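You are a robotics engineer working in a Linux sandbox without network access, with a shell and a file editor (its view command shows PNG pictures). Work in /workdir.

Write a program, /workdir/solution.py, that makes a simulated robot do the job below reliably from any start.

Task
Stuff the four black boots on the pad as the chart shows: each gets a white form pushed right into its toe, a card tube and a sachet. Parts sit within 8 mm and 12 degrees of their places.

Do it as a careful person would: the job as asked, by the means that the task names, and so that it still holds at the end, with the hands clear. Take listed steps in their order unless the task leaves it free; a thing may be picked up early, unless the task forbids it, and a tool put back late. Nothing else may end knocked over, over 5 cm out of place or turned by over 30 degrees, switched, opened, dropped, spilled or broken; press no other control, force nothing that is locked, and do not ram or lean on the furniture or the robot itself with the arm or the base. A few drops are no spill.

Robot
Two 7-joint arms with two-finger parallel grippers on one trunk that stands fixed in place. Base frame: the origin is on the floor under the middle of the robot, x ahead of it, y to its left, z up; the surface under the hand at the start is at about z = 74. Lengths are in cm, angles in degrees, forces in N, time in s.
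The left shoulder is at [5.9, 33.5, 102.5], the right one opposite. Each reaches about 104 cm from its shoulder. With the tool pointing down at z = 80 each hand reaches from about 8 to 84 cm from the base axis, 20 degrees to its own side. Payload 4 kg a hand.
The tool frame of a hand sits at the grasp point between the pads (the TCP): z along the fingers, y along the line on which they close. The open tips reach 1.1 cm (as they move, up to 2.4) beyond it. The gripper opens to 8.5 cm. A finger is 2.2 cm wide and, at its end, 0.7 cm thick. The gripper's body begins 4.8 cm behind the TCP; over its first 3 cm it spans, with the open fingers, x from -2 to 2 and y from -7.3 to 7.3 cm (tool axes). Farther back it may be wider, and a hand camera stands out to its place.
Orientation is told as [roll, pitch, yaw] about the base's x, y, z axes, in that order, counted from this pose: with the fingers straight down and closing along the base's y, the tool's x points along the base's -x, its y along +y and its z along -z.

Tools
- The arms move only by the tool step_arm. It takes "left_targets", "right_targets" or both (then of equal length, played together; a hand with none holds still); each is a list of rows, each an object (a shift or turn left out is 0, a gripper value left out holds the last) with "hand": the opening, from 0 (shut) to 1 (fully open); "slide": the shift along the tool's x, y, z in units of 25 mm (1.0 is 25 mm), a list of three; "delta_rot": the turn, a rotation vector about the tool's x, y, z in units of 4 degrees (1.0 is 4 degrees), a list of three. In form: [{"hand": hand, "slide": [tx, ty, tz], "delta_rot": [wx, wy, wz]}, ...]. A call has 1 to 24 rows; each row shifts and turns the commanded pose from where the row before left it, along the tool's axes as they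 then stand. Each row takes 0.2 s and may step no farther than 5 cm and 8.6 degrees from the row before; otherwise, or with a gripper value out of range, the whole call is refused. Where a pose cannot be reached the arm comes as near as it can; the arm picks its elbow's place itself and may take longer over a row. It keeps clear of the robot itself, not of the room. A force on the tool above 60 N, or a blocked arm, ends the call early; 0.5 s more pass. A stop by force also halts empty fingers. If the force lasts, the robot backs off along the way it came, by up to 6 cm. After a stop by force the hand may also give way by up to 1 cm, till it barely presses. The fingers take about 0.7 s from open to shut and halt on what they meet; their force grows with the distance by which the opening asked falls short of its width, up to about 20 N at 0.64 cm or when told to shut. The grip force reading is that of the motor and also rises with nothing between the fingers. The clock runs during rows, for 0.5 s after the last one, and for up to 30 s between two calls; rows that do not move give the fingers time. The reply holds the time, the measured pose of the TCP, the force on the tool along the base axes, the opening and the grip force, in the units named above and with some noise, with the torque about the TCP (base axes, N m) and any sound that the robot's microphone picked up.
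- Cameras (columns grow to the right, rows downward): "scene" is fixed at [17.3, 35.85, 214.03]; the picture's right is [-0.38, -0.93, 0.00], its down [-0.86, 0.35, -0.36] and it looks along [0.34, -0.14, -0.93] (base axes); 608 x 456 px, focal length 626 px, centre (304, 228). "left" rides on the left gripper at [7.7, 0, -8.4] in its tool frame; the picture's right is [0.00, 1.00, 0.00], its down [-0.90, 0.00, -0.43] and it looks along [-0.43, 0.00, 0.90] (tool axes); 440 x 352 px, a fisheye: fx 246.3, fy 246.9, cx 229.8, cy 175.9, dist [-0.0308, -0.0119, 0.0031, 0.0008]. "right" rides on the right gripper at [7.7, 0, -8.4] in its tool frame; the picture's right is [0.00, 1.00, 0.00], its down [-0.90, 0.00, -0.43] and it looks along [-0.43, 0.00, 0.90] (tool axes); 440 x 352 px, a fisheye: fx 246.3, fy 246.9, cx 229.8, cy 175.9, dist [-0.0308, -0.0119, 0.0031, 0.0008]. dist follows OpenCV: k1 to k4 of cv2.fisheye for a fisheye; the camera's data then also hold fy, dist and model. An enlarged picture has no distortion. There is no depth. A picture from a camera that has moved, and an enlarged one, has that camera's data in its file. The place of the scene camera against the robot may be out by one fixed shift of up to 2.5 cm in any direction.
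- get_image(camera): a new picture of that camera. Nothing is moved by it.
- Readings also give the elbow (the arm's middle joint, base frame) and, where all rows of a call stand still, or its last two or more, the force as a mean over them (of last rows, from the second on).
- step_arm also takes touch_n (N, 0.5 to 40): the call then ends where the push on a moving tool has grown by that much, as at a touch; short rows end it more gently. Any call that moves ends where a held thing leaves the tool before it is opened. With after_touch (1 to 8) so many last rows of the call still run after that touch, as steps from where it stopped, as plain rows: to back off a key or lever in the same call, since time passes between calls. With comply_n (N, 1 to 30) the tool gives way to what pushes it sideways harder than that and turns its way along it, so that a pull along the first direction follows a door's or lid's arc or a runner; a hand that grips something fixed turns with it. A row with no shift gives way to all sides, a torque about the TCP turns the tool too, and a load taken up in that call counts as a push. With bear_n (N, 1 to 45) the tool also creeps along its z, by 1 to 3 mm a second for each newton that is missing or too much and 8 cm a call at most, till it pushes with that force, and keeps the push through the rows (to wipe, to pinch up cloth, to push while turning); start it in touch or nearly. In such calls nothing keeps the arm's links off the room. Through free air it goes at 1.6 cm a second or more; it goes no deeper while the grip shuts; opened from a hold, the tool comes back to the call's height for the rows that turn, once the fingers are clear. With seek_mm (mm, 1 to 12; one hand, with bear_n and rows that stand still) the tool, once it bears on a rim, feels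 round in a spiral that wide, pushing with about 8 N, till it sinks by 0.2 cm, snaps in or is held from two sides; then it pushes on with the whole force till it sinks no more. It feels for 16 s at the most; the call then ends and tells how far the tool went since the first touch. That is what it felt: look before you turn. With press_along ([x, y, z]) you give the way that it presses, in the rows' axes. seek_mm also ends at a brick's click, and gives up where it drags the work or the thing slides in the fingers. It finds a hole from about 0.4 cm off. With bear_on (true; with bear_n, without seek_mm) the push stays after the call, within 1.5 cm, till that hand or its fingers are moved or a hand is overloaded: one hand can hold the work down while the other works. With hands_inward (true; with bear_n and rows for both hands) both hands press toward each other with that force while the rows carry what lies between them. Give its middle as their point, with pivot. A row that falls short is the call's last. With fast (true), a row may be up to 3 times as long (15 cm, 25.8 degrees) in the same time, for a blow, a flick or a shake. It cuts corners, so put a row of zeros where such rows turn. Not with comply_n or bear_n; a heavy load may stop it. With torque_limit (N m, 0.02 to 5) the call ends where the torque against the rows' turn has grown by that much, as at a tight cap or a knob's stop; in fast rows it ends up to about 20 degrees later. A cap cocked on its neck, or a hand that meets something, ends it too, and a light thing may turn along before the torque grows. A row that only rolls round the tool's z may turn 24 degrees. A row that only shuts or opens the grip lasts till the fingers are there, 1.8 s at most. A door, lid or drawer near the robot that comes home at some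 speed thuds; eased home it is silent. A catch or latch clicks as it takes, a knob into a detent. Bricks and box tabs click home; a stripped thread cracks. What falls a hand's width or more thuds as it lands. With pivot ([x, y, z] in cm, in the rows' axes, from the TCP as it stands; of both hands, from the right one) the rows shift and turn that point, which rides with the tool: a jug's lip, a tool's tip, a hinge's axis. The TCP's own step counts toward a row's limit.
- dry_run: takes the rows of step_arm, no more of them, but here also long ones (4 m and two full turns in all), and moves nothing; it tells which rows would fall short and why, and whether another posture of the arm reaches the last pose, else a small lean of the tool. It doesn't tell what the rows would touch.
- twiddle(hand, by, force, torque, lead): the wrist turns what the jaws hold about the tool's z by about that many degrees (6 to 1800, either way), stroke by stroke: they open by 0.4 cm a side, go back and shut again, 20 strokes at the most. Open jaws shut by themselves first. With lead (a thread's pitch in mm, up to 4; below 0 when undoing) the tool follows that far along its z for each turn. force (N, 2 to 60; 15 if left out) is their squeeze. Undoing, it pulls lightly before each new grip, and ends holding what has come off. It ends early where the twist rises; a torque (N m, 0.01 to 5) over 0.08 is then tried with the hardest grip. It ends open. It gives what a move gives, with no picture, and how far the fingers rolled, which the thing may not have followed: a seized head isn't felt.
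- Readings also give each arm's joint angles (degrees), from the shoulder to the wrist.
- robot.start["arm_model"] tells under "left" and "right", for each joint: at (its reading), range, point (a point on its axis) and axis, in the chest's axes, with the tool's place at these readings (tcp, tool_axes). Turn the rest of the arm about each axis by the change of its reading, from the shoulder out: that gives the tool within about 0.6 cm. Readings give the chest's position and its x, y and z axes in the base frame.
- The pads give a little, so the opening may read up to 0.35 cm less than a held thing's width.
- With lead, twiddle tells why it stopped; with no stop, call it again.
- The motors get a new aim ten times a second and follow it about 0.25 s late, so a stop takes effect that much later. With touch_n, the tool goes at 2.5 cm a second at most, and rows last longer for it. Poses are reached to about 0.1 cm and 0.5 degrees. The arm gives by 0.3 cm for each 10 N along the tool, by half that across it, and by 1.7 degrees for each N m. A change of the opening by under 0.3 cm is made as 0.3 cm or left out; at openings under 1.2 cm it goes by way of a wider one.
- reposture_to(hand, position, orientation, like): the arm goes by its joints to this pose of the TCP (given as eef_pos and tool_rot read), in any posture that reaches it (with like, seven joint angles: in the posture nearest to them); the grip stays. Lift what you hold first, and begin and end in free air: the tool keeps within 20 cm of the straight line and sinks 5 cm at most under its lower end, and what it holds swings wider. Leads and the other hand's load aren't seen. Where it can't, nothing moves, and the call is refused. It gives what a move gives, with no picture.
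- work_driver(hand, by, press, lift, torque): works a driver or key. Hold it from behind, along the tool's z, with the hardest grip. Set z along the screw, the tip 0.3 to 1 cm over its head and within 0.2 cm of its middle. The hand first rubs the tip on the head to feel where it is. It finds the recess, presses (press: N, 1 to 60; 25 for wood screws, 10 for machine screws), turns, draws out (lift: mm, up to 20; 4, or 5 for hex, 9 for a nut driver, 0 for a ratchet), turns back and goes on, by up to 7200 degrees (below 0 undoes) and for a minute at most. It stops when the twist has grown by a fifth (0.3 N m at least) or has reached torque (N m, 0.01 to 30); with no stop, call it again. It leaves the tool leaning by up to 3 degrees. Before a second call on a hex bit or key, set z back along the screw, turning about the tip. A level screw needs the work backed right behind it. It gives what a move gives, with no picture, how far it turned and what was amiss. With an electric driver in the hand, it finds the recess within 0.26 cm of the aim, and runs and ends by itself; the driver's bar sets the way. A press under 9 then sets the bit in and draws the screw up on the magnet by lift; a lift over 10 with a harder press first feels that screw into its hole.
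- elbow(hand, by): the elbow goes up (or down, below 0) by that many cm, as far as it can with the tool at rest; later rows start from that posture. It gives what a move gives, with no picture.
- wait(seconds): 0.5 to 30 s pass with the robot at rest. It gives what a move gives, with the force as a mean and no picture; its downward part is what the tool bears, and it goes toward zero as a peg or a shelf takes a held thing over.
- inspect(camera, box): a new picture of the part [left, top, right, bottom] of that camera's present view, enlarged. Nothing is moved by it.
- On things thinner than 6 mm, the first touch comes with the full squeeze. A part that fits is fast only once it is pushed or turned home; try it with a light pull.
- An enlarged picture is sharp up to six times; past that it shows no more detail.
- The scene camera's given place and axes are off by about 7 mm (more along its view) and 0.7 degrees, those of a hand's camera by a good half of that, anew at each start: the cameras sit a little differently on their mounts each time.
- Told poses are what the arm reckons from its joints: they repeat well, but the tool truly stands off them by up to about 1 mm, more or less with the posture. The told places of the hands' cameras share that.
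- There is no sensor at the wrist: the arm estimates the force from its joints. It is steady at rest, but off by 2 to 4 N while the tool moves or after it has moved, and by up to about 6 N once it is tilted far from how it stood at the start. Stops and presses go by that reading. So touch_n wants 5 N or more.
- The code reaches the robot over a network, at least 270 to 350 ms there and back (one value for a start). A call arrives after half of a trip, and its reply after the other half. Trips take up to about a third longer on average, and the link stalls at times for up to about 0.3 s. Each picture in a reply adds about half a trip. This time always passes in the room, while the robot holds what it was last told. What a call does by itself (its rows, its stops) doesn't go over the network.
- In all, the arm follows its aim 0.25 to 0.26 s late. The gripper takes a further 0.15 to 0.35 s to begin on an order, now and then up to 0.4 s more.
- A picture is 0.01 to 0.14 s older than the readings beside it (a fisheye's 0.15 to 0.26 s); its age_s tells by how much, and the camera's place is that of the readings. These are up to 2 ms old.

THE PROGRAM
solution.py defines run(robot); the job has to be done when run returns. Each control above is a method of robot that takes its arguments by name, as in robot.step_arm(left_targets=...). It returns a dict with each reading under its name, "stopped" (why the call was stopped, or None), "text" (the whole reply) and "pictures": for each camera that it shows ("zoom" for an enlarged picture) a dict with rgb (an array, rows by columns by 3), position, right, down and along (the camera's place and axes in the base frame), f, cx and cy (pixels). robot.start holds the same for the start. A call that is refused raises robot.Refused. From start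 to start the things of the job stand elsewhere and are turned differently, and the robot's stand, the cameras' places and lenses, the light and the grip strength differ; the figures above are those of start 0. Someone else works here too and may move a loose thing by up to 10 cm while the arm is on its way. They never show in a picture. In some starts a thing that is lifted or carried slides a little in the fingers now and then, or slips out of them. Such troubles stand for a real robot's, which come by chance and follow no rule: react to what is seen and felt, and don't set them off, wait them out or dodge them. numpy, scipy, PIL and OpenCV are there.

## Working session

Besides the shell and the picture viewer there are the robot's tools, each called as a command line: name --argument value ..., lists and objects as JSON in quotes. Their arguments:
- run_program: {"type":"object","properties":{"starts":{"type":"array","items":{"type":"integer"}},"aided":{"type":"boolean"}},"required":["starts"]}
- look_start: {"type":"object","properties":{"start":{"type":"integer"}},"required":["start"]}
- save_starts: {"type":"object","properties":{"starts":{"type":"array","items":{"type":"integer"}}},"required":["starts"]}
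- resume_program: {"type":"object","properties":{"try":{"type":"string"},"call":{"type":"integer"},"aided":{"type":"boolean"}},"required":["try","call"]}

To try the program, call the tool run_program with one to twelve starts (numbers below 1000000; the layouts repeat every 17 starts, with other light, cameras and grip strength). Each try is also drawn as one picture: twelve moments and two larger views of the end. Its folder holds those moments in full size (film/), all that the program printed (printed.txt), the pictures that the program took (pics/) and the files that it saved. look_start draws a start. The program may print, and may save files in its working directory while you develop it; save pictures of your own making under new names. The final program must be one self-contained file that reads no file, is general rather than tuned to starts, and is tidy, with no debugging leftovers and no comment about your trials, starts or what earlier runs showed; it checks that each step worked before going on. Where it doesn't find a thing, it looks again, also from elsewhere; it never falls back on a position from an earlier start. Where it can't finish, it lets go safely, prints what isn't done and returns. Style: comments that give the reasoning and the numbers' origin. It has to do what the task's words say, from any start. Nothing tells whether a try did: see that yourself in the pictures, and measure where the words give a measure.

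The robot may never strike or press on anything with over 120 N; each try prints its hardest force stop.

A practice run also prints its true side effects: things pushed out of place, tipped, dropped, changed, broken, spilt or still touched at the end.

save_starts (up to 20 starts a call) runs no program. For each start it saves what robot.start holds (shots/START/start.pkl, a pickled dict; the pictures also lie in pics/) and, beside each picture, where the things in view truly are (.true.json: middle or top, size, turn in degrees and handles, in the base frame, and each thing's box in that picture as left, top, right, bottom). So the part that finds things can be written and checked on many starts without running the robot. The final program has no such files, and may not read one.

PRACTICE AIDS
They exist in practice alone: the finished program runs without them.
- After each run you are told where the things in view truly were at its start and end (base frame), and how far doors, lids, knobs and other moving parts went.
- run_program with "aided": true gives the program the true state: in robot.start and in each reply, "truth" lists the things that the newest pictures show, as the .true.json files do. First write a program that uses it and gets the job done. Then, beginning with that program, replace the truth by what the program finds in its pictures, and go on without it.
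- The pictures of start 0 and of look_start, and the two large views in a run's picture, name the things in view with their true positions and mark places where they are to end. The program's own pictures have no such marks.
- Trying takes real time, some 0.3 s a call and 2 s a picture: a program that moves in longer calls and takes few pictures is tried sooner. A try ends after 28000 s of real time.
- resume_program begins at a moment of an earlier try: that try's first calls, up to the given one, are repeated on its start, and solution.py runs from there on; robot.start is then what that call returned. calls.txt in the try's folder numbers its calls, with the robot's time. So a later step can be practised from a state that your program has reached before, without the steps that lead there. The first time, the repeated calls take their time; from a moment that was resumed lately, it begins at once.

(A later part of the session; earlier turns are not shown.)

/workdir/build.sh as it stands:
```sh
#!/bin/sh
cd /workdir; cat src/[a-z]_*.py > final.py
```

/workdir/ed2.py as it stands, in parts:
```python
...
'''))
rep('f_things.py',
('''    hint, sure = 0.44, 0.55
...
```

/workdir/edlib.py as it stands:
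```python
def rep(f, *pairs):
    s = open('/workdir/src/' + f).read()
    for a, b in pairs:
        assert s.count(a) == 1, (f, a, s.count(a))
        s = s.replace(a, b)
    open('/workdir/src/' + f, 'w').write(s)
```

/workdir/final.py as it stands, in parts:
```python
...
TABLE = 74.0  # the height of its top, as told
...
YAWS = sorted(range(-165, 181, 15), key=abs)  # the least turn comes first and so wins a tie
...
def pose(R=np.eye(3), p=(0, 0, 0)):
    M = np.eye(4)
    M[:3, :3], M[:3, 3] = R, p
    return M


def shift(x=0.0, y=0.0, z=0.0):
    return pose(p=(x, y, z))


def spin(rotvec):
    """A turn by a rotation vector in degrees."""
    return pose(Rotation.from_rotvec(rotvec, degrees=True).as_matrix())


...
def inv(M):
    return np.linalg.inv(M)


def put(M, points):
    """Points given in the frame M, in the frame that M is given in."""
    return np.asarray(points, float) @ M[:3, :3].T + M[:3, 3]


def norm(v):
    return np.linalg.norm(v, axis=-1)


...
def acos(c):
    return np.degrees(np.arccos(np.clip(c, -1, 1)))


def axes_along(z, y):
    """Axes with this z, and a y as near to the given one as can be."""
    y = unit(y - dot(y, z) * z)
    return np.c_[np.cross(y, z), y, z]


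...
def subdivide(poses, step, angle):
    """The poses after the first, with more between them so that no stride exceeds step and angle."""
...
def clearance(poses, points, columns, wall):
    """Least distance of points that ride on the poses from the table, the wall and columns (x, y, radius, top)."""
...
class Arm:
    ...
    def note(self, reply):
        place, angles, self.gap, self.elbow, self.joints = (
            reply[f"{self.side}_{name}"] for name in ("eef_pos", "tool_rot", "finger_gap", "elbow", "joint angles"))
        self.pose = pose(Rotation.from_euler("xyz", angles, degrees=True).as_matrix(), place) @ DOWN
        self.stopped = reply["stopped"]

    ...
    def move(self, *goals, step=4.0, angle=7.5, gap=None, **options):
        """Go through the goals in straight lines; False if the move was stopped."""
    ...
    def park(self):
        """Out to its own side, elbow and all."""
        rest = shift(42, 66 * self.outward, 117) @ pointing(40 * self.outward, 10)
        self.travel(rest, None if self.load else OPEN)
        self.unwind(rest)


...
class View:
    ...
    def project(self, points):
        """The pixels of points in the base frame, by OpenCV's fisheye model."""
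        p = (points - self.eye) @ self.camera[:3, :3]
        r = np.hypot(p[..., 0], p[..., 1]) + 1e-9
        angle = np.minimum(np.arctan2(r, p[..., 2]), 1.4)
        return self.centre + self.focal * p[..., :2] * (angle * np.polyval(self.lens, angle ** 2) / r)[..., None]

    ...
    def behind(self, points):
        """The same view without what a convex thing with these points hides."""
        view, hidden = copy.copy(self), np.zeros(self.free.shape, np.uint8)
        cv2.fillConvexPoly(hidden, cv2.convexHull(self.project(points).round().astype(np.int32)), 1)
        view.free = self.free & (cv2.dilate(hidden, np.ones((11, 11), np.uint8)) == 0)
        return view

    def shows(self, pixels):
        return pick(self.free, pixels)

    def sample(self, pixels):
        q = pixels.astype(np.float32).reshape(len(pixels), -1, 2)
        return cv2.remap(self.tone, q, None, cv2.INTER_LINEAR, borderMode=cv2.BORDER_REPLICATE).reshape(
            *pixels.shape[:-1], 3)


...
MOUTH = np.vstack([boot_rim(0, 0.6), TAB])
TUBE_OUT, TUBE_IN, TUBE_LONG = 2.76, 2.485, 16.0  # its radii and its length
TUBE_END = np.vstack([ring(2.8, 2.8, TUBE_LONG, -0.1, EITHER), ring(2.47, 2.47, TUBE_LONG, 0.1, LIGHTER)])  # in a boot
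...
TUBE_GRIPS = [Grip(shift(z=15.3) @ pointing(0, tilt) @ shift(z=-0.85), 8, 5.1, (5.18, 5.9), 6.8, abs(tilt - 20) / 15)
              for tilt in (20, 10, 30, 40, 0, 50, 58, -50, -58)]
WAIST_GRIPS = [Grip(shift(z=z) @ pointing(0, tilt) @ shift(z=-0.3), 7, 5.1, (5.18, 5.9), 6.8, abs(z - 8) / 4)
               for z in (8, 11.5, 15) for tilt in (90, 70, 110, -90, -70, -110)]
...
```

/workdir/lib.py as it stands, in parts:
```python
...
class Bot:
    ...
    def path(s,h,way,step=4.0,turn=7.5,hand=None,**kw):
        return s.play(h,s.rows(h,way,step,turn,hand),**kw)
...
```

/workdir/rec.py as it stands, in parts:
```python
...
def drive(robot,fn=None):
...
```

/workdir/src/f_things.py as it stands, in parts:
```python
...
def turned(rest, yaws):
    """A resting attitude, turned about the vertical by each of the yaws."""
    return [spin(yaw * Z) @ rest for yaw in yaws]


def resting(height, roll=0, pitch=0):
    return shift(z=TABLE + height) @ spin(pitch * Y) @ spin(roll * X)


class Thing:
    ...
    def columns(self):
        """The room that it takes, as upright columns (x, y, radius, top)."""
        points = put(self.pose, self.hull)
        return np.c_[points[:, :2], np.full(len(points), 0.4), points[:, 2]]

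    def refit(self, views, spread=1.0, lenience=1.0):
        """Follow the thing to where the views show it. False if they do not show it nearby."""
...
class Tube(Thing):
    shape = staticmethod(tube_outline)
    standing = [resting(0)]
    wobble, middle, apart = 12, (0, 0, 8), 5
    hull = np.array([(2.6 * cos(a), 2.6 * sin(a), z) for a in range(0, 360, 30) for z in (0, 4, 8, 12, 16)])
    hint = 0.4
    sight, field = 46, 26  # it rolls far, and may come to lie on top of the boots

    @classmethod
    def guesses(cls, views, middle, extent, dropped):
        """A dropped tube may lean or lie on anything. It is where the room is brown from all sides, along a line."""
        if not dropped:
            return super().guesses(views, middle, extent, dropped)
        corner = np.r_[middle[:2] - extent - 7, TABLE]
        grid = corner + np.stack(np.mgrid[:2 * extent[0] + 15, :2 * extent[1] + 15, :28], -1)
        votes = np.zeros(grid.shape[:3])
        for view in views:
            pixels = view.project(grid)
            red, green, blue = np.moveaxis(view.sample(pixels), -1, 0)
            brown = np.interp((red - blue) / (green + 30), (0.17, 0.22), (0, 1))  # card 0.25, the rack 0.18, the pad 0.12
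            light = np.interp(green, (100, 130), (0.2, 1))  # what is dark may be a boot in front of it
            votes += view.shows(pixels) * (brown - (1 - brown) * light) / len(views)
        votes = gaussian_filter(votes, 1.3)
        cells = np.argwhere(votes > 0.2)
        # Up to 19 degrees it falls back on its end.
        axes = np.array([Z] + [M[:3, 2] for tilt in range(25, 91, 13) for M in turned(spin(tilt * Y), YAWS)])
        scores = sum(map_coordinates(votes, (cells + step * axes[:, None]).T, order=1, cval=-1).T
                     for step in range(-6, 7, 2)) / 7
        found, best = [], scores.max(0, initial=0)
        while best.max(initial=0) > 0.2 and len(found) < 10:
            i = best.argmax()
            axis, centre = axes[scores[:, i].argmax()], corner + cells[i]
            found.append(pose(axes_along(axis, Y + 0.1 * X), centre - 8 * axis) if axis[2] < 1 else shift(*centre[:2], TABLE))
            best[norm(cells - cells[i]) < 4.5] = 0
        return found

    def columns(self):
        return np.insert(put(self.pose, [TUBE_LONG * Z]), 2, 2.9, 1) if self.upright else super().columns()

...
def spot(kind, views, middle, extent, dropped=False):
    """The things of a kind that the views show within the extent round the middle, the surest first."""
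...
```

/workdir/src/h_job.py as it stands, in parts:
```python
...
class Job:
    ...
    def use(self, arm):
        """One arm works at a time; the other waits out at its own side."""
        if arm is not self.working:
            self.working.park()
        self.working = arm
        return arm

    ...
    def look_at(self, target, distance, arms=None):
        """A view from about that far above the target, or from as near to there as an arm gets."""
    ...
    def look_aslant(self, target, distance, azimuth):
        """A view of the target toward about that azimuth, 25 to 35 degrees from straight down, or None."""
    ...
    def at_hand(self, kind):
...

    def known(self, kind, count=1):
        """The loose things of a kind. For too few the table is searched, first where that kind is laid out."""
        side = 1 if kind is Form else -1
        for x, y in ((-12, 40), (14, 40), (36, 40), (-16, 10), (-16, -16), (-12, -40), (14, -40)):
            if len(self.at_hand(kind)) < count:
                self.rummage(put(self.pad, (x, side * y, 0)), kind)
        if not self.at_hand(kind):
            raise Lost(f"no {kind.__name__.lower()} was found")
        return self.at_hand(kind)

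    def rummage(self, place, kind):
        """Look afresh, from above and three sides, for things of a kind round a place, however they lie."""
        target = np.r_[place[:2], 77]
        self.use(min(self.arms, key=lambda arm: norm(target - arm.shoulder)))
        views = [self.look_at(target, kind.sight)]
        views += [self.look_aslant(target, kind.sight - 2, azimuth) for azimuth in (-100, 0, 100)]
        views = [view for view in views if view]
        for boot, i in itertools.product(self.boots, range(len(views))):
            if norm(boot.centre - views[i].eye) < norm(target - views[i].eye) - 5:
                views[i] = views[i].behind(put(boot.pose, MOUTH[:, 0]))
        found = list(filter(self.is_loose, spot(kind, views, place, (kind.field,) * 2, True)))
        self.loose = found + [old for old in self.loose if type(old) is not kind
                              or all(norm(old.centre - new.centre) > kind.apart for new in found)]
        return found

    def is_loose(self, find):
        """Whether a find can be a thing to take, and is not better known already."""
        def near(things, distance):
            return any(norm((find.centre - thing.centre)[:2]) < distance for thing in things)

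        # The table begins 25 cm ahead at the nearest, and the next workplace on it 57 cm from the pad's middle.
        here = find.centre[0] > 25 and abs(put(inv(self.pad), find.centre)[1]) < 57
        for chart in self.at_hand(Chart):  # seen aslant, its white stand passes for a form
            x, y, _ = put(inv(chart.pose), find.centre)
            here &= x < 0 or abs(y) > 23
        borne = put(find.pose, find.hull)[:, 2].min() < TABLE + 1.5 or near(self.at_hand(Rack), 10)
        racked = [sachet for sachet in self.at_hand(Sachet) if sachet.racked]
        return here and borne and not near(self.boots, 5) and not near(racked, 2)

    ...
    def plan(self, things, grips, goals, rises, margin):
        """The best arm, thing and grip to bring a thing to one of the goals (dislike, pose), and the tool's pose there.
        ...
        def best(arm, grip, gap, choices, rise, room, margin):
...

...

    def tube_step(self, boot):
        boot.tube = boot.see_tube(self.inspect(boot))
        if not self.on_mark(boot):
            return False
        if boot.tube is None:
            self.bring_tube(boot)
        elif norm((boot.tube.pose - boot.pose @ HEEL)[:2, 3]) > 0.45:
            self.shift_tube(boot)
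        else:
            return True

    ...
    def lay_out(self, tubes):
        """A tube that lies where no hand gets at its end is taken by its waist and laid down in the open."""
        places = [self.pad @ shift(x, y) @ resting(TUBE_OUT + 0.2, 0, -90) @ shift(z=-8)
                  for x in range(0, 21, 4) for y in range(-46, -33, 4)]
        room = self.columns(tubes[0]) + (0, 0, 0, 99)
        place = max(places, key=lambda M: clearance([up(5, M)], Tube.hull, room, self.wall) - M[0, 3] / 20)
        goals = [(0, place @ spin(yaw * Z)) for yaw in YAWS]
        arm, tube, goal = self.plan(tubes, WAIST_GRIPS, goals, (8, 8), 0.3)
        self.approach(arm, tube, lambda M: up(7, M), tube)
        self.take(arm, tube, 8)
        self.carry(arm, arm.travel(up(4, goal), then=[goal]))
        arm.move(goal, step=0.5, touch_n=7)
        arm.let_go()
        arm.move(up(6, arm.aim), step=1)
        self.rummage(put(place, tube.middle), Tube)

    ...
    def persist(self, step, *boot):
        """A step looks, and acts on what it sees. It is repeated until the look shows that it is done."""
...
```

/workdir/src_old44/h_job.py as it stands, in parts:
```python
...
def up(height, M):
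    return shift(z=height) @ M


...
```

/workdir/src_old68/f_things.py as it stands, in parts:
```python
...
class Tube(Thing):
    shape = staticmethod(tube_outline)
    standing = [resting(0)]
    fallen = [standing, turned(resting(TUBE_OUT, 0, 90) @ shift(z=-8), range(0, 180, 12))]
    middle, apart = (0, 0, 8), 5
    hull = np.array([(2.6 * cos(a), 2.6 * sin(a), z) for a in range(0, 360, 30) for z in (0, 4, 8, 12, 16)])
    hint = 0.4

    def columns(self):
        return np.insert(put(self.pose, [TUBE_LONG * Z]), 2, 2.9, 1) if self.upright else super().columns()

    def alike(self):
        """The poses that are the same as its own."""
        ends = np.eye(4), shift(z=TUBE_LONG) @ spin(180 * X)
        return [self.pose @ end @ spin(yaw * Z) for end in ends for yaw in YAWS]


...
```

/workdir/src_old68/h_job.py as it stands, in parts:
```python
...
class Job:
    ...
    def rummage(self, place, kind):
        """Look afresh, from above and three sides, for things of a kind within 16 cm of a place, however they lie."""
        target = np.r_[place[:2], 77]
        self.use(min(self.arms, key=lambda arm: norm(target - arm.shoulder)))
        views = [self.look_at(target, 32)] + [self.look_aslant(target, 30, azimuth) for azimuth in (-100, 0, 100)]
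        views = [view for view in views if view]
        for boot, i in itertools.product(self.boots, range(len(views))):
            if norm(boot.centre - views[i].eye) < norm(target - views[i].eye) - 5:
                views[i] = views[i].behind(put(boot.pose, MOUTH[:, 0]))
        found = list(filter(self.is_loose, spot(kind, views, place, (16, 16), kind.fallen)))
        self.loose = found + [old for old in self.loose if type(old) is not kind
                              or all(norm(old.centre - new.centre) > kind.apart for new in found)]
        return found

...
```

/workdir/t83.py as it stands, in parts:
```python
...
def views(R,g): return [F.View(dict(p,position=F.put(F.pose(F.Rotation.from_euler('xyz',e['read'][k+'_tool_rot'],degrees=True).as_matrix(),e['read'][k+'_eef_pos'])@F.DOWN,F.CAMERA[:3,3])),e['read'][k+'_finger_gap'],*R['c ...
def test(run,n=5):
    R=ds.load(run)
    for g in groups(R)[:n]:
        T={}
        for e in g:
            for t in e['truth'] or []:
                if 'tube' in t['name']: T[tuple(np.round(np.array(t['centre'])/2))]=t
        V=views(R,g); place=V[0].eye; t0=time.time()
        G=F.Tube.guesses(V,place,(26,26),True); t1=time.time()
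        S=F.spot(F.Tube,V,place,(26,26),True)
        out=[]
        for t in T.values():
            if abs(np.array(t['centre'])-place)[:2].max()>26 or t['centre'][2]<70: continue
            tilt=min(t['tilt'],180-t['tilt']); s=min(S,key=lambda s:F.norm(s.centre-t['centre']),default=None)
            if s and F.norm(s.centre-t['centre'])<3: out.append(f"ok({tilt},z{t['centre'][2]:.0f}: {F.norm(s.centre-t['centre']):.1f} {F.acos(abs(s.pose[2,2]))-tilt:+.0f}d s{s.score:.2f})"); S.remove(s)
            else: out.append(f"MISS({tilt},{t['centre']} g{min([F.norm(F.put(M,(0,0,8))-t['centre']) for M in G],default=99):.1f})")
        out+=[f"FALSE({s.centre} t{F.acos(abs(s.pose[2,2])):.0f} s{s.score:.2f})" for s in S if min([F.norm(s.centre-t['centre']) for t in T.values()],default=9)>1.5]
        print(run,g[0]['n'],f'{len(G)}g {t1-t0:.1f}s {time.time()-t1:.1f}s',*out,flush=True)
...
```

```bash
cd /workdir && python - <<'EOF'
from edlib import rep
rep('f_things.py',
('''            best[norm(cells - cells[i]) < 4.5] = 0
''','''            off = cells - cells[i]
            best[norm(off - np.outer((off @ axis).clip(-7, 7), axis)) < 4.5] = 0
'''))
EOF
./build.sh; sed -i 's/^def test(run,n=5):/F.Tube.sure=0.3\ndef test(run,n=5):/' t83.py; (python t83.py 6 67.1 67.16 67.9 67.10 67.13 > v/o1.txt 2>&1 &  python t83.py 6 67.4 67.12 67.7 67.2 67.11 > v/o2.txt 2>&1; wait); cat v/o1.txt v/o2.txt | sed 's/ok(0,z82: 0.. +0d s0.[6-9].)/+/g'
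```

```text
67.1 88 10g 0.6s 3.7s ok(42,z82: 0.2 -0d s0.58) MISS(0,[70.1, -25.4, 82.0] g13.7) + +
67.1 150 10g 0.3s 4.1s ok(42,z82: 0.1 +0d s0.83) + ok(90,z77: 0.3 -0d s0.68)
67.1 226 10g 0.4s 4.5s ok(42,z82: 0.1 -0d s0.66) ok(90,z77: 0.2 -0d s0.83) FALSE([ 50.9 -47.1  79.4] t79 s0.30)
67.1 257 10g 0.5s 5.6s ok(40,z82: 0.2 -1d s0.64) ok(90,z77: 0.2 -0d s0.80)
67.1 277 10g 0.6s 4.6s ok(40,z82: 0.1 -1d s0.62)
67.1 296 10g 0.3s 2.6s ok(40,z82: 0.1 -0d s0.72) ok(90,z77: 0.2 -0d s0.71)
67.16 88 10g 0.4s 3.0s ok(89,z77: 0.2 +0d s0.50) MISS(0,[60.5, -30.2, 82.0] g5.6) + MISS(0,[87.8, -24.0, 82.0] g3.3)
67.16 147 8g 0.2s 2.5s ok(90,z77: 0.3 -0d s0.62) ok(87,z77: 0.2 -0d s0.42)
67.16 216 8g 0.2s 2.6s MISS(90,[74.3, -9.9, 76.7] g4.9) MISS(87,[78.2, -2.4, 77.2] g3.8)
67.16 256 8g 0.2s 3.3s ok(46,z82: 0.2 -1d s0.55) MISS(90,[78.1, -2.6, 77.1] g3.5)
67.16 274 10g 0.5s 3.9s MISS(46,[67.9, -5.3, 81.5] g4.9) MISS(90,[78.1, -2.6, 77.1] g2.0)
67.16 292 10g 0.3s 3.6s MISS(46,[67.9, -5.3, 81.5] g3.2) ok(90,z77: 0.1 -2d s0.52) FALSE([ 70.3 -43.3  77.1] t53 s0.32) FALSE([ 66.4 -46.2  75.2] t88 s0.31) FALSE([66.8 -2.4 78. ] t51 s0.31)
67.9 85 10g 0.3s 2.5s ok(51,z81: 0.1 +0d s0.71) MISS(0,[77.6, -4.6, 82.0] g1.8) MISS(0,[81.2, -13.4, 82.0] g7.5)
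67.9 139 10g 0.4s 2.8s ok(86,z94: 0.1 +0d s0.48)
67.9 182 8g 0.3s 2.3s FALSE([ 55.3 -45.4  75.1] t88 s0.32) FALSE([ 53.5 -54.2  76.9] t88 s0.30)
67.9 201 8g 0.3s 2.6s ok(90,z77: 0.1 -0d s0.74) FALSE([ 60.1 -41.8  79. ] t64 s0.42) FALSE([ 62.1 -49.2  80. ] t25 s0.41)
67.9 220 0g 0.1s 0.1s MISS(90,[78.5, -0.9, 76.8] g99.0)
67.9 239 10g 0.5s 5.6s ok(40,z82: 0.1 -1d s0.36) MISS(1,[45.5, 28.4, 85.7] g3.2)
67.10 89 10g 0.6s 4.0s + ok(0,z82: 0.1 +0d s0.57) + +
67.10 146 9g 0.3s 3.9s MISS(1,[38.9, 44.7, 85.7] g2.4) MISS(85,[41.8, 38.9, 93.9] g3.2) FALSE([43.9 40.6 96. ] t38 s0.56) FALSE([42.4 42.3 90.5] t88 s0.32)
67.10 190 10g 0.5s 3.9s ok(0,z82: 0.1 +0d s0.57) + FALSE([ 51.  -51.5  76.1] t84 s0.34)
67.10 236 10g 0.4s 3.0s + ok(90,z77: 0.2 -1d s0.80) FALSE([ 51.  -43.1  78.8] t45 s0.31)
67.10 283 10g 0.3s 4.3s ok(90,z77: 0.1 -0d s0.73) ok(90,z77: 0.1 -0d s0.70)
67.10 338 10g 0.6s 6.0s ok(90,z77: 0.1 -0d s0.66) ok(90,z77: 0.1 -1d s0.67) FALSE([ 47.4 -48.8  78.7] t87 s0.31)
67.13 89 10g 0.5s 3.7s + + + + FALSE([ 64.5 -36.1  78.8] t64 s0.31)
67.13 143 3g 0.1s 0.5s
67.13 206 6g 0.2s 0.9s ok(90,z94: 0.5 -2d s0.53)
67.13 230 5g 0.1s 1.3s
67.13 249 6g 0.2s 2.2s FALSE([ 65.6 -52.6  79.2] t83 s0.56) FALSE([ 62.7 -45.4  75.3] t87 s0.34)
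67.13 268 2g 0.1s 0.7s
67.4 88 10g 0.3s 2.9s + + ok(90,z77: 0.1 -1d s0.69) +
67.4 150 10g 0.3s 4.8s MISS(90,[72.8, -45.4, 76.7] g20.2) ok(90,z77: 0.1 -0d s0.76) + FALSE([ 45.5 -53.8  78.5] t85 s0.30)
67.4 205 8g 0.3s 3.3s ok(90,z77: 0.1 -0d s0.85) FALSE([ 45.9 -40.7  79.2] t80 s0.41) FALSE([ 51.9 -40.6  78.9] t66 s0.35) FALSE([ 51.  -44.7  76.2] t77 s0.33)
67.4 235 2g 0.1s 0.9s ok(90,z77: 0.1 -1d s0.61)
67.4 279 10g 0.3s 2.9s FALSE([ 53.5 -42.1  79. ] t51 s0.47) FALSE([ 65.8 -45.2  79. ] t51 s0.45) FALSE([ 40.5 -47.3  85. ] t51 s0.43) FALSE([ 43.6 -45.1  75.1] t85 s0.35) FALSE([ 47.5 -41.6  79.6] t39 s0.34) FALSE([ 63.8 -41.6  83. ] t51 s0.32) FALSE([ 40.4 -35.4  88. ] t38 s0.31)
67.4 298 5g 0.1s 1.9s FALSE([ 45.  -44.9  75.5] t85 s0.31)
67.12 92 10g 0.5s 4.1s + + + + FALSE([ 51.  -53.9  76.6] t75 s0.39)
67.12 144 10g 0.4s 3.7s ok(90,z77: 0.1 -1d s0.73) + + FALSE([ 50.6 -53.3  77.1] t75 s0.38)
67.12 196 10g 0.3s 2.7s ok(90,z77: 0.1 -1d s0.69) +
67.12 250 10g 0.2s 3.3s ok(90,z77: 0.1 -0d s0.70) FALSE([ 49.4 -62.5  79.3] t81 s0.33)
67.12 270 10g 0.2s 2.0s MISS(90,[54.1, -45.5, 76.8] g3.9) FALSE([ 48.9 -51.   81. ] t38 s0.40) FALSE([ 55.1 -42.7  80.6] t57 s0.35)
67.12 287 10g 0.3s 3.5s MISS(90,[54.1, -45.5, 76.8] g1.5) FALSE([ 51.3 -63.   79. ] t89 s0.39)
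67.7 86 1g 0.1s 0.2s FALSE([56.7 53.9 78. ] t90 s0.46)
67.7 143 5g 0.3s 1.7s ok(90,z77: 0.1 -0d s0.67) + FALSE([ 69.9 -37.7  83. ] t64 s0.34)
67.7 208 7g 0.1s 2.4s ok(90,z77: 0.1 -1d s0.85) FALSE([ 64.3 -51.2  75. ] t90 s0.33)
67.7 243 3g 0.2s 1.2s ok(90,z77: 0.1 -1d s0.61)
67.7 283 6g 0.2s 2.5s FALSE([ 58.5 -57.8  79.9] t77 s0.33) FALSE([ 60.4 -50.7  74.9] t88 s0.31)
67.7 302 6g 0.2s 1.7s FALSE([ 66.6 -51.   82. ] t27 s0.40) FALSE([ 64.1 -48.3  78. ] t64 s0.31)
67.2 88 0g 0.1s 0.1s
67.2 147 10g 0.4s 4.0s MISS(0,[53.8, -36.8, 82.0] g3.6) ok(90,z77: 0.1 -0d s0.71)
67.2 204 10g 0.2s 3.6s ok(90,z77: 0.1 -1d s0.85) FALSE([ 56.3 -50.9  75. ] t90 s0.32) FALSE([ 61.3 -48.7  78.1] t32 s0.32)
67.2 240 4g 0.2s 1.4s
67.2 259 8g 0.3s 2.9s
67.2 277 9g 0.4s 4.2s ok(90,z77: 0.1 -0d s0.80) FALSE([ 55.4 -56.7  79.7] t76 s0.36)
67.11 91 10g 0.4s 3.6s + + ok(90,z77: 0.2 -0d s0.67)
67.11 151 10g 0.4s 4.2s ok(90,z77: 0.1 -0d s0.55) ok(90,z77: 0.2 -1d s0.62) +
67.11 206 10g 0.4s 5.2s ok(90,z77: 0.2 -0d s0.66) ok(90,z77: 0.1 -1d s0.79) FALSE([ 52.6 -59.6  78. ] t64 s0.35) FALSE([ 56.5 -62.4  75.2] t87 s0.32)
67.11 241 9g 0.4s 4.7s MISS(90,[64.9, -10.8, 76.7] g3.3) MISS(58,[54.2, -11.3, 80.6] g4.9) FALSE([ 52.4 -46.6  77.6] t81 s0.38)
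67.11 264 6g 0.2s 3.1s ok(90,z77: 0.1 -1d s0.58) ok(69,z79: 0.1 +0d s0.51)
67.11 300 7g 0.3s 3.4s ok(90,z77: 0.2 -0d s0.68) ok(90,z77: 0.1 -0d s0.54)
```

```bash
cd /workdir && cp src_old68/f_things.py src_old68/h_job.py src/ && python - <<'EOF'
from edlib import rep
rep('f_things.py',
('''    fallen = [standing, turned(resting(TUBE_OUT, 0, 90) @ shift(z=-8), range(0, 180, 12))]
    middle, apart = (0, 0, 8), 5
''','''    wobble, middle, apart = 12, (0, 0, 8), 5
'''))
open('src/f_things.py','a').write('''

def card_colour(views, points):
    """How far the views agree that there is card at the points, from -1 to 1."""
    votes = []
    for view in views:
        pixels = view.project(points)
        red, green, blue = np.moveaxis(view.sample(pixels), -1, 0)
        card = np.interp((red - blue) / (green + 30), (0.17, 0.22), (0, 1))  # card 0.25, the rack 0.18, the pad 0.12
        light = np.interp(green, (100, 130), (0.2, 1))  # what is dark may be a boot in front of it
        votes.append(view.shows(pixels) * (card - (1 - card) * light))
    return np.mean(votes, 0)


def brown_rods(views, middle):
    """Guesses at tubes in any attitude within 26 cm of the middle: lines along which the room is brown."""
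    corner = np.r_[middle[:2] - 33, TABLE]
    votes = gaussian_filter(card_colour(views, corner + np.stack(np.mgrid[:67, :67, :28], -1)), 1.3)
    cells = np.argwhere(votes > 0.2)
    axes = np.array([Z] + [M[:3, 2] for tilt in range(25, 91, 13) for M in turned(spin(tilt * Y), YAWS)])
    scores = np.mean([map_coordinates(votes, (cells + step * axes[:, None]).T, order=1, cval=-1)
                      for step in range(-6, 7, 2)], 0)
    best = scores.max(1, initial=0)
    while best.max(initial=0) > 0.2:
        i = best.argmax()
        axis, centre = axes[scores[i].argmax()], corner + cells[i]
        best[norm(cells - cells[i]) < 4] = 0
        # One that leans by under 19 degrees falls back on its end.
        yield Tube(shift(*centre[:2], TABLE) if axis[2] == 1 else pose(axes_along(axis, X + 9 * Y), centre - 8 * axis))


def spot_tubes(views, middle):
    """A dropped tube may lean or lie on anything. Each find is blanked out, as its colour also feigns others."""
    for tube in itertools.islice(brown_rods(views, middle), 8):
        showing = [view for view in views if view.shows(view.project(tube.centre))]
        if len(showing) > 1 and all(tube.refit(showing, spread, 0.7) for spread in (2, 1)):
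            hull = put(tube.pose, tube.hull)
            tube.fill = card_colour(showing, hull).mean(); tube.n=len(showing)
            if tube.fill > 0.3:
                return [tube] + spot_tubes([view.behind(hull) for view in views], middle)
    return []
''')
EOF
./build.sh; sed -i 's/^F.Tube.sure=0.3//; s/G=F.Tube.guesses(V,place,(26,26),True)/G=[g.pose for g in F.itertools.islice(F.brown_rods(V,place),8)]/; s/S=F.spot(F.Tube,V,place,(26,26),True)/S=F.spot_tubes(V,place)/; s/s{s.score:.2f}/s{s.score:.2f} f{s.fill:.2f} n{s.n}/g' t83.py;  (python t83.py 6 67.1 67.16 67.9 67.10 67.13 > v/o1.txt 2>&1 &  python t83.py 6 67.4 67.12 67.7 67.2 67.11 > v/o2.txt 2>&1; wait); cat v/o1.txt v/o2.txt | sed 's/ok(0,z82: 0.. +0d s0.[6-9]. f[01].[0-9]* n.)/+/g; s/ok(90,z77: 0.. [+-].d s0.[6-9]. f0.[89]. n.)/=/g'
```

```text
67.1 88 8g 0.6s 6.8s ok(42,z82: 0.2 -0d s0.57 f0.67 n4) MISS(0,[70.1, -25.4, 82.0] g13.7) + +
67.1 150 8g 0.3s 3.1s MISS(42,[47.4, -2.5, 81.8] g28.5) + ok(90,z77: 0.3 -0d s0.68 f0.47 n4)
67.1 226 8g 0.3s 5.0s ok(42,z82: 0.1 -0d s0.67 f0.57 n3) ok(90,z77: 0.2 -0d s0.83 f0.55 n4)
67.1 257 8g 0.5s 5.8s ok(40,z82: 0.2 -1d s0.64 f0.63 n4) ok(90,z77: 0.2 -0d s0.80 f0.43 n4)
67.1 277 8g 0.6s 8.1s ok(40,z82: 0.1 -1d s0.62 f0.63 n4)
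67.1 296 8g 0.3s 3.1s ok(40,z82: 0.2 -1d s0.75 f0.50 n2) ok(90,z77: 0.2 -0d s0.71 f0.39 n4)
67.16 88 8g 0.7s 7.8s ok(89,z77: 0.2 +0d s0.50 f0.46 n4) + + + FALSE([ 67.4 -42.4  77.8] t62 s0.45 f0.31 n2)
67.16 147 8g 0.3s 6.0s ok(90,z77: 0.3 -0d s0.71 f0.31 n3) ok(87,z77: 0.2 -0d s0.42 f0.42 n4)
67.16 216 8g 0.3s 3.3s ok(90,z77: 0.2 -0d s0.63 f0.48 n4) ok(87,z77: 0.2 -0d s0.62 f0.38 n4)
67.16 256 8g 0.3s 2.0s ok(46,z82: 0.2 -0d s0.56 f0.55 n4) ok(90,z77: 0.2 -1d s0.77 f0.33 n4)
67.16 274 8g 0.4s 5.5s ok(46,z82: 0.1 -1d s0.52 f0.48 n4) MISS(90,[78.1, -2.6, 77.1] g2.7)
67.16 292 8g 0.4s 4.7s MISS(46,[67.9, -5.3, 81.5] g3.9) ok(90,z77: 0.1 -1d s0.52 f0.56 n3)
67.9 85 8g 0.4s 3.4s MISS(51,[78.4, 1.1, 81.2] g2.2) MISS(0,[77.6, -4.6, 82.0] g2.7) MISS(0,[81.2, -13.4, 82.0] g9.1)
67.9 139 8g 0.4s 3.6s MISS(86,[46.4, 17.4, 93.8] g1.9)
67.9 182 8g 0.2s 3.9s
67.9 201 8g 0.4s 4.0s ok(90,z77: 0.1 -0d s0.74 f0.38 n4) FALSE([ 62.  -41.3  79. ] t60 s0.38 f0.52 n2)
67.9 220 0g 0.1s 0.1s MISS(90,[78.5, -0.9, 76.8] g99.0)
67.9 239 8g 0.5s 4.5s MISS(40,[42.6, 22.3, 82.2] g3.0) MISS(1,[45.5, 28.4, 85.7] g3.9)
67.10 89 8g 0.4s 7.1s + + + +
67.10 146 8g 0.4s 2.9s MISS(1,[38.9, 44.7, 85.7] g4.0) MISS(85,[41.8, 38.9, 93.9] g1.2)
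67.10 190 8g 0.3s 3.0s ok(0,z82: 0.1 +0d s0.57 f0.50 n4) + FALSE([ 55.2 -35.3  82.1] t39 s0.41 f0.31 n2)
67.10 236 8g 0.3s 2.2s + ok(90,z77: 0.2 -1d s0.80 f0.41 n4)
67.10 283 8g 0.3s 5.0s ok(90,z77: 0.1 -0d s0.73 f0.42 n4) MISS(90,[59.8, -12.6, 76.7] g18.3)
67.10 338 8g 0.5s 5.3s ok(90,z77: 0.1 -1d s0.68 f0.43 n4) ok(90,z77: 0.1 -1d s0.67 f0.47 n4)
67.13 89 8g 0.5s 4.5s + + + +
67.13 143 4g 0.1s 0.5s
67.13 206 8g 0.2s 0.6s ok(90,z94: 0.5 -4d s0.44 f0.53 n2)
67.13 230 8g 0.1s 1.9s
67.13 249 8g 0.1s 2.2s
67.13 268 3g 0.1s 0.7s
67.4 88 8g 0.5s 3.8s + + ok(90,z77: 0.1 -1d s0.69 f0.51 n4) +
67.4 150 8g 0.4s 4.0s MISS(90,[72.8, -45.4, 76.7] g25.3) ok(90,z77: 0.1 -0d s0.76 f0.47 n4) ok(0,z82: 2.9 +1d s0.40 f0.52 n4)
67.4 205 8g 0.2s 2.4s ok(90,z77: 0.1 -0d s0.85 f0.48 n4) FALSE([ 51.2 -44.3  76.5] t74 s0.36 f0.47 n2)
67.4 235 7g 0.1s 0.7s ok(90,z77: 0.1 -1d s0.61 f0.47 n3)
67.4 279 8g 0.2s 1.6s
67.4 298 8g 0.1s 1.9s
67.12 92 8g 0.5s 3.9s + + + + FALSE([ 50.9 -53.6  76.9] t73 s0.46 f0.44 n2)
67.12 144 8g 0.4s 3.8s ok(90,z77: 0.1 -1d s0.73 f0.42 n4) + +
67.12 196 8g 0.4s 5.2s ok(90,z77: 0.1 -1d s0.77 f0.32 n3) +
67.12 250 8g 0.4s 4.5s ok(90,z77: 0.1 -0d s0.71 f0.37 n4)
67.12 270 8g 0.2s 2.4s MISS(90,[54.1, -45.5, 76.8] g3.9)
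67.12 287 8g 0.3s 6.8s ok(90,z77: 0.2 -1d s0.66 f0.36 n2)
67.7 86 1g 0.1s 0.1s
67.7 143 8g 0.3s 2.7s ok(90,z77: 0.1 -0d s0.67 f0.35 n4) +
67.7 208 8g 0.2s 3.9s ok(90,z77: 0.1 -1d s0.85 f0.49 n4)
67.7 243 8g 0.2s 1.3s ok(90,z77: 0.1 -0d s0.62 f0.40 n4)
67.7 283 8g 0.2s 2.4s
67.7 302 8g 0.2s 3.3s
67.2 88 0g 0.1s 0.1s
67.2 147 8g 0.5s 6.3s ok(0,z82: 0.2 +1d s0.70 f0.39 n3) ok(90,z77: 0.1 -0d s0.72 f0.52 n4)
67.2 204 8g 0.2s 3.9s ok(90,z77: 0.1 -1d s0.85 f0.50 n4)
67.2 240 8g 0.1s 1.7s
67.2 259 8g 0.3s 5.3s
67.2 277 8g 0.5s 5.8s ok(90,z77: 0.1 -0d s0.80 f0.47 n4)
67.11 91 8g 0.3s 1.8s + + ok(90,z77: 0.3 -1d s0.76 f0.36 n2)
67.11 151 8g 0.3s 3.5s ok(90,z77: 0.1 -0d s0.55 f0.41 n4) ok(90,z77: 0.2 -1d s0.70 f0.37 n4) +
67.11 206 8g 0.5s 6.9s ok(90,z77: 0.2 -0d s0.66 f0.33 n4) ok(90,z77: 0.1 -1d s0.79 f0.41 n4)
67.11 241 8g 0.2s 3.0s ok(90,z77: 0.1 -0d s0.37 f0.58 n4) ok(58,z81: 0.1 -1d s0.62 f0.42 n3) FALSE([ 52.4 -46.7  77.6] t81 s0.38 f0.35 n2)
67.11 264 8g 0.2s 1.7s ok(90,z77: 0.1 -1d s0.58 f0.56 n4) ok(69,z79: 0.1 +1d s0.54 f0.54 n4)
67.11 300 8g 0.1s 2.2s ok(90,z77: 0.2 -0d s0.68 f0.47 n4) ok(90,z77: 0.1 -0d s0.62 f0.50 n4)
```

```bash
cd /workdir && python - <<'EOF'
from edlib import rep
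rep('f_things.py',
('''            hull = put(tube.pose, tube.hull)
            tube.fill = card_colour(showing, hull).mean(); tube.n=len(showing)
            if tube.fill > 0.3:
                return [tube] + spot_tubes([view.behind(hull) for view in views], middle)
''','''            core = put(tube.pose, 0.8 * tube.hull + 1.6 * Z)
            tube.fill = card_colour(showing, core).mean(); tube.n=len(showing)
            if tube.fill > 0.5:
                return [tube] + spot_tubes([view.behind(put(tube.pose, tube.hull)) for view in views], middle)
'''))
rep('h_job.py',
('''        for x, y in ((-12, 40), (14, 40), (36, 40), (-16, 10), (-16, -16), (-12, -40), (14, -40)):''',
'''        for x, y in ((-12, 40), (14, 40), (36, 40), (14, 0), (-16, 10), (-16, -16), (-12, -40), (14, -40)):'''),
('''        """Look afresh, from above and three sides, for things of a kind within 16 cm of a place, however they lie."""
        target = np.r_[place[:2], 77]
        self.use(min(self.arms, key=lambda arm: norm(target - arm.shoulder)))
        views = [self.look_at(target, 32)] + [self.look_aslant(target, 30, azimuth) for azimuth in (-100, 0, 100)]
        views = [view for view in views if view]
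        for boot, i in itertools.product(self.boots, range(len(views))):
            if norm(boot.centre - views[i].eye) < norm(target - views[i].eye) - 5:
                views[i] = views[i].behind(put(boot.pose, MOUTH[:, 0]))
        found = list(filter(self.is_loose, spot(kind, views, place, (16, 16), kind.fallen)))
''','''        """Look afresh, from above and three sides, for things of a kind round a place, however they lie."""
        target, far = np.r_[place[:2], 77], 46 if kind is Tube else 30  # a tube rolls, or stays on top of the boots
        self.use(min(self.arms, key=lambda arm: norm(target - arm.shoulder)))
        views = [self.look_at(target, far + 2)] + [self.look_aslant(target, far, azimuth) for azimuth in (-100, 0, 100)]
        views = [view for view in views if view]
        for boot, i in itertools.product(self.boots, range(len(views))):  # what has the colour sought is blanked out
            if kind is Tube and boot.tube:
                views[i] = views[i].behind(put(boot.tube.pose, np.vstack([TUBE_END[:, 0], TUBE_END[:, 0] - 2 * Z])))
            elif kind is not Tube and norm(boot.centre - views[i].eye) < norm(target - views[i].eye) - 5:
                views[i] = views[i].behind(put(boot.pose, MOUTH[:, 0]))
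        found = spot_tubes(views, place) if kind is Tube else spot(kind, views, place, (16, 16), kind.fallen)
        found = list(filter(self.is_loose, found))
'''),
('''        # The table begins 25 cm ahead''','''        if type(find) is Tube:  # nothing else looks like one, and it may rest anywhere
            return not (find.upright and near(self.boots, 5))
        # The table begins 25 cm ahead'''),
('''    def tube_step(self, boot):
''','''    def tube_step(self, boot):
        if perched := [tube for tube in self.at_hand(Tube) if tube.centre[2] > 87]:  # it hides the boots that it is on
            return self.lay_out(perched)
'''),
('''        """A tube that lies where no hand gets at its end is taken by its waist and laid down in the open."""
        places = [self.pad @ shift(x, y) @ resting(TUBE_OUT + 0.2, 0, -90) @ shift(z=-8)
                  for x in range(0, 21, 4) for y in range(-46, -33, 4)]
        room = self.columns(tubes[0]) + (0, 0, 0, 99)
        place = max(places, key=lambda M: clearance([up(5, M)], Tube.hull, room, self.wall) - M[0, 3] / 20)
        goals = [(0, place @ spin(yaw * Z)) for yaw in YAWS]
        arm, tube, goal = self.plan(tubes, WAIST_GRIPS, goals, (8, 8), 0.3)
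''','''        """A tube that cannot go straight to a boot is taken as it can be, and stood or else laid down in the open."""
        lying = resting(TUBE_OUT + 0.2, 0, -90) @ shift(z=-8)
        places = [self.pad @ shift(x, y) for x in range(0, 21, 4) for y in range(-46, -33, 4)]
        room = self.columns(tubes[0]) + (0, 0, 0, 99)
        place = max(places, key=lambda M: clearance([up(5, M @ lying)], Tube.hull, room, self.wall) - M[0, 3] / 20)
        goals = [(dislike, place @ rest @ spin(yaw * Z))
                 for dislike, rest in ((0, resting(0.1)), (2, lying)) for yaw in YAWS]
        arm, tube, goal = self.plan(tubes, TUBE_GRIPS + WAIST_GRIPS, goals, (8, 8), 0.3)
'''),
('''        self.rummage(put(place, tube.middle), Tube)''','''        self.rummage(place[:3, 3], Tube)'''))
EOF
./build.sh
cat > inject2.py <<'EOF'
"""dev: tubes only; each boot's first tube is let go somewhere on its way. Stops at the first loss."""
import sys; sys.path.insert(0,'/workdir')
import numpy as np
from rec import drive
def run_with(robot,seed=0,budget=4,lo=0.25,hi=0.95):
    def go(job,r):
        import final as F
        rng=np.random.default_rng(seed+int(robot.start['pictures']['scene']['rgb'].astype(int).sum()))
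        state=dict(left=budget,last=None)
        for arm in job.arms:
            def follow(way,gap=None,arm=arm,orig=arm.follow):
                th=arm.load
                if th and state['left'] and state['last']!=state.get('step') and sys._getframe(2).f_code.co_name.startswith('bring'):
                    state['left']-=1; state['last']=state.get('step')
                    poses=F.subdivide([arm.aim,*way[0]],4.6,8.2); k=int(rng.uniform(lo,hi)*len(poses))
                    if k>20: arm.move(*poses[:k-20],step=4.6,angle=8.2); poses=poses[k-20:]; k=20
                    rows=arm.rows(poses[:k+3]); rows[k]['hand']=min(1,(arm.gap+1.5)/8.5)
                    arm.note(r.step_arm(**{f'{arm.side}_targets':rows})); arm.aim=arm.pose; arm.stopped='the held thing left the tool'
                    r.say('DROP'); print(f'[{r.n}] DROP',F.put(F.inv(job.pad),arm.pose[:3,3]).round(),end=' ')
                    return False
                return orig(way,gap)
            arm.follow=follow
        def say(*a):
            r.say('PRINT',*a)
            if 'slipped' not in a[0] or sys._getframe(1).f_locals.get('trouble') and 'left the tool'!=(job.working.stopped or '')[-13:]: print(f'[{r.n}]',a[0][9:],end=' ')
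        F.print=say
        rum=job.rummage
        def rummage(place,kind):
            out=rum(place,kind); odd=[t for t in out if not t.upright]
            print('R',*[f"{F.put(F.inv(job.pad),t.centre).round().astype(int).tolist()}t{F.acos(abs(t.pose[2,2])):.0f}".replace(' ','') for t in odd],end='; '); return out
        job.rummage=rummage
        lay=job.lay_out
        def lay_out(tubes): print(f'[{r.n}] LAY',end=' '); return lay(tubes)
        job.lay_out=lay_out
        job.persist(job.take_stock)
        for b in job.boots:
            state['step']=id(b)
            ok=job.persist(job.tube_step,b); print('OK' if ok else 'FAILED')
            if not ok: break
        job.working.park()
    drive(robot,go)
EOF
cat > solution.py <<'EOF'
import sys; sys.path.insert(0,'/workdir')
import inject2
def run(robot): inject2.run_with(robot,1)
EOF
```

```text
(no output)
```

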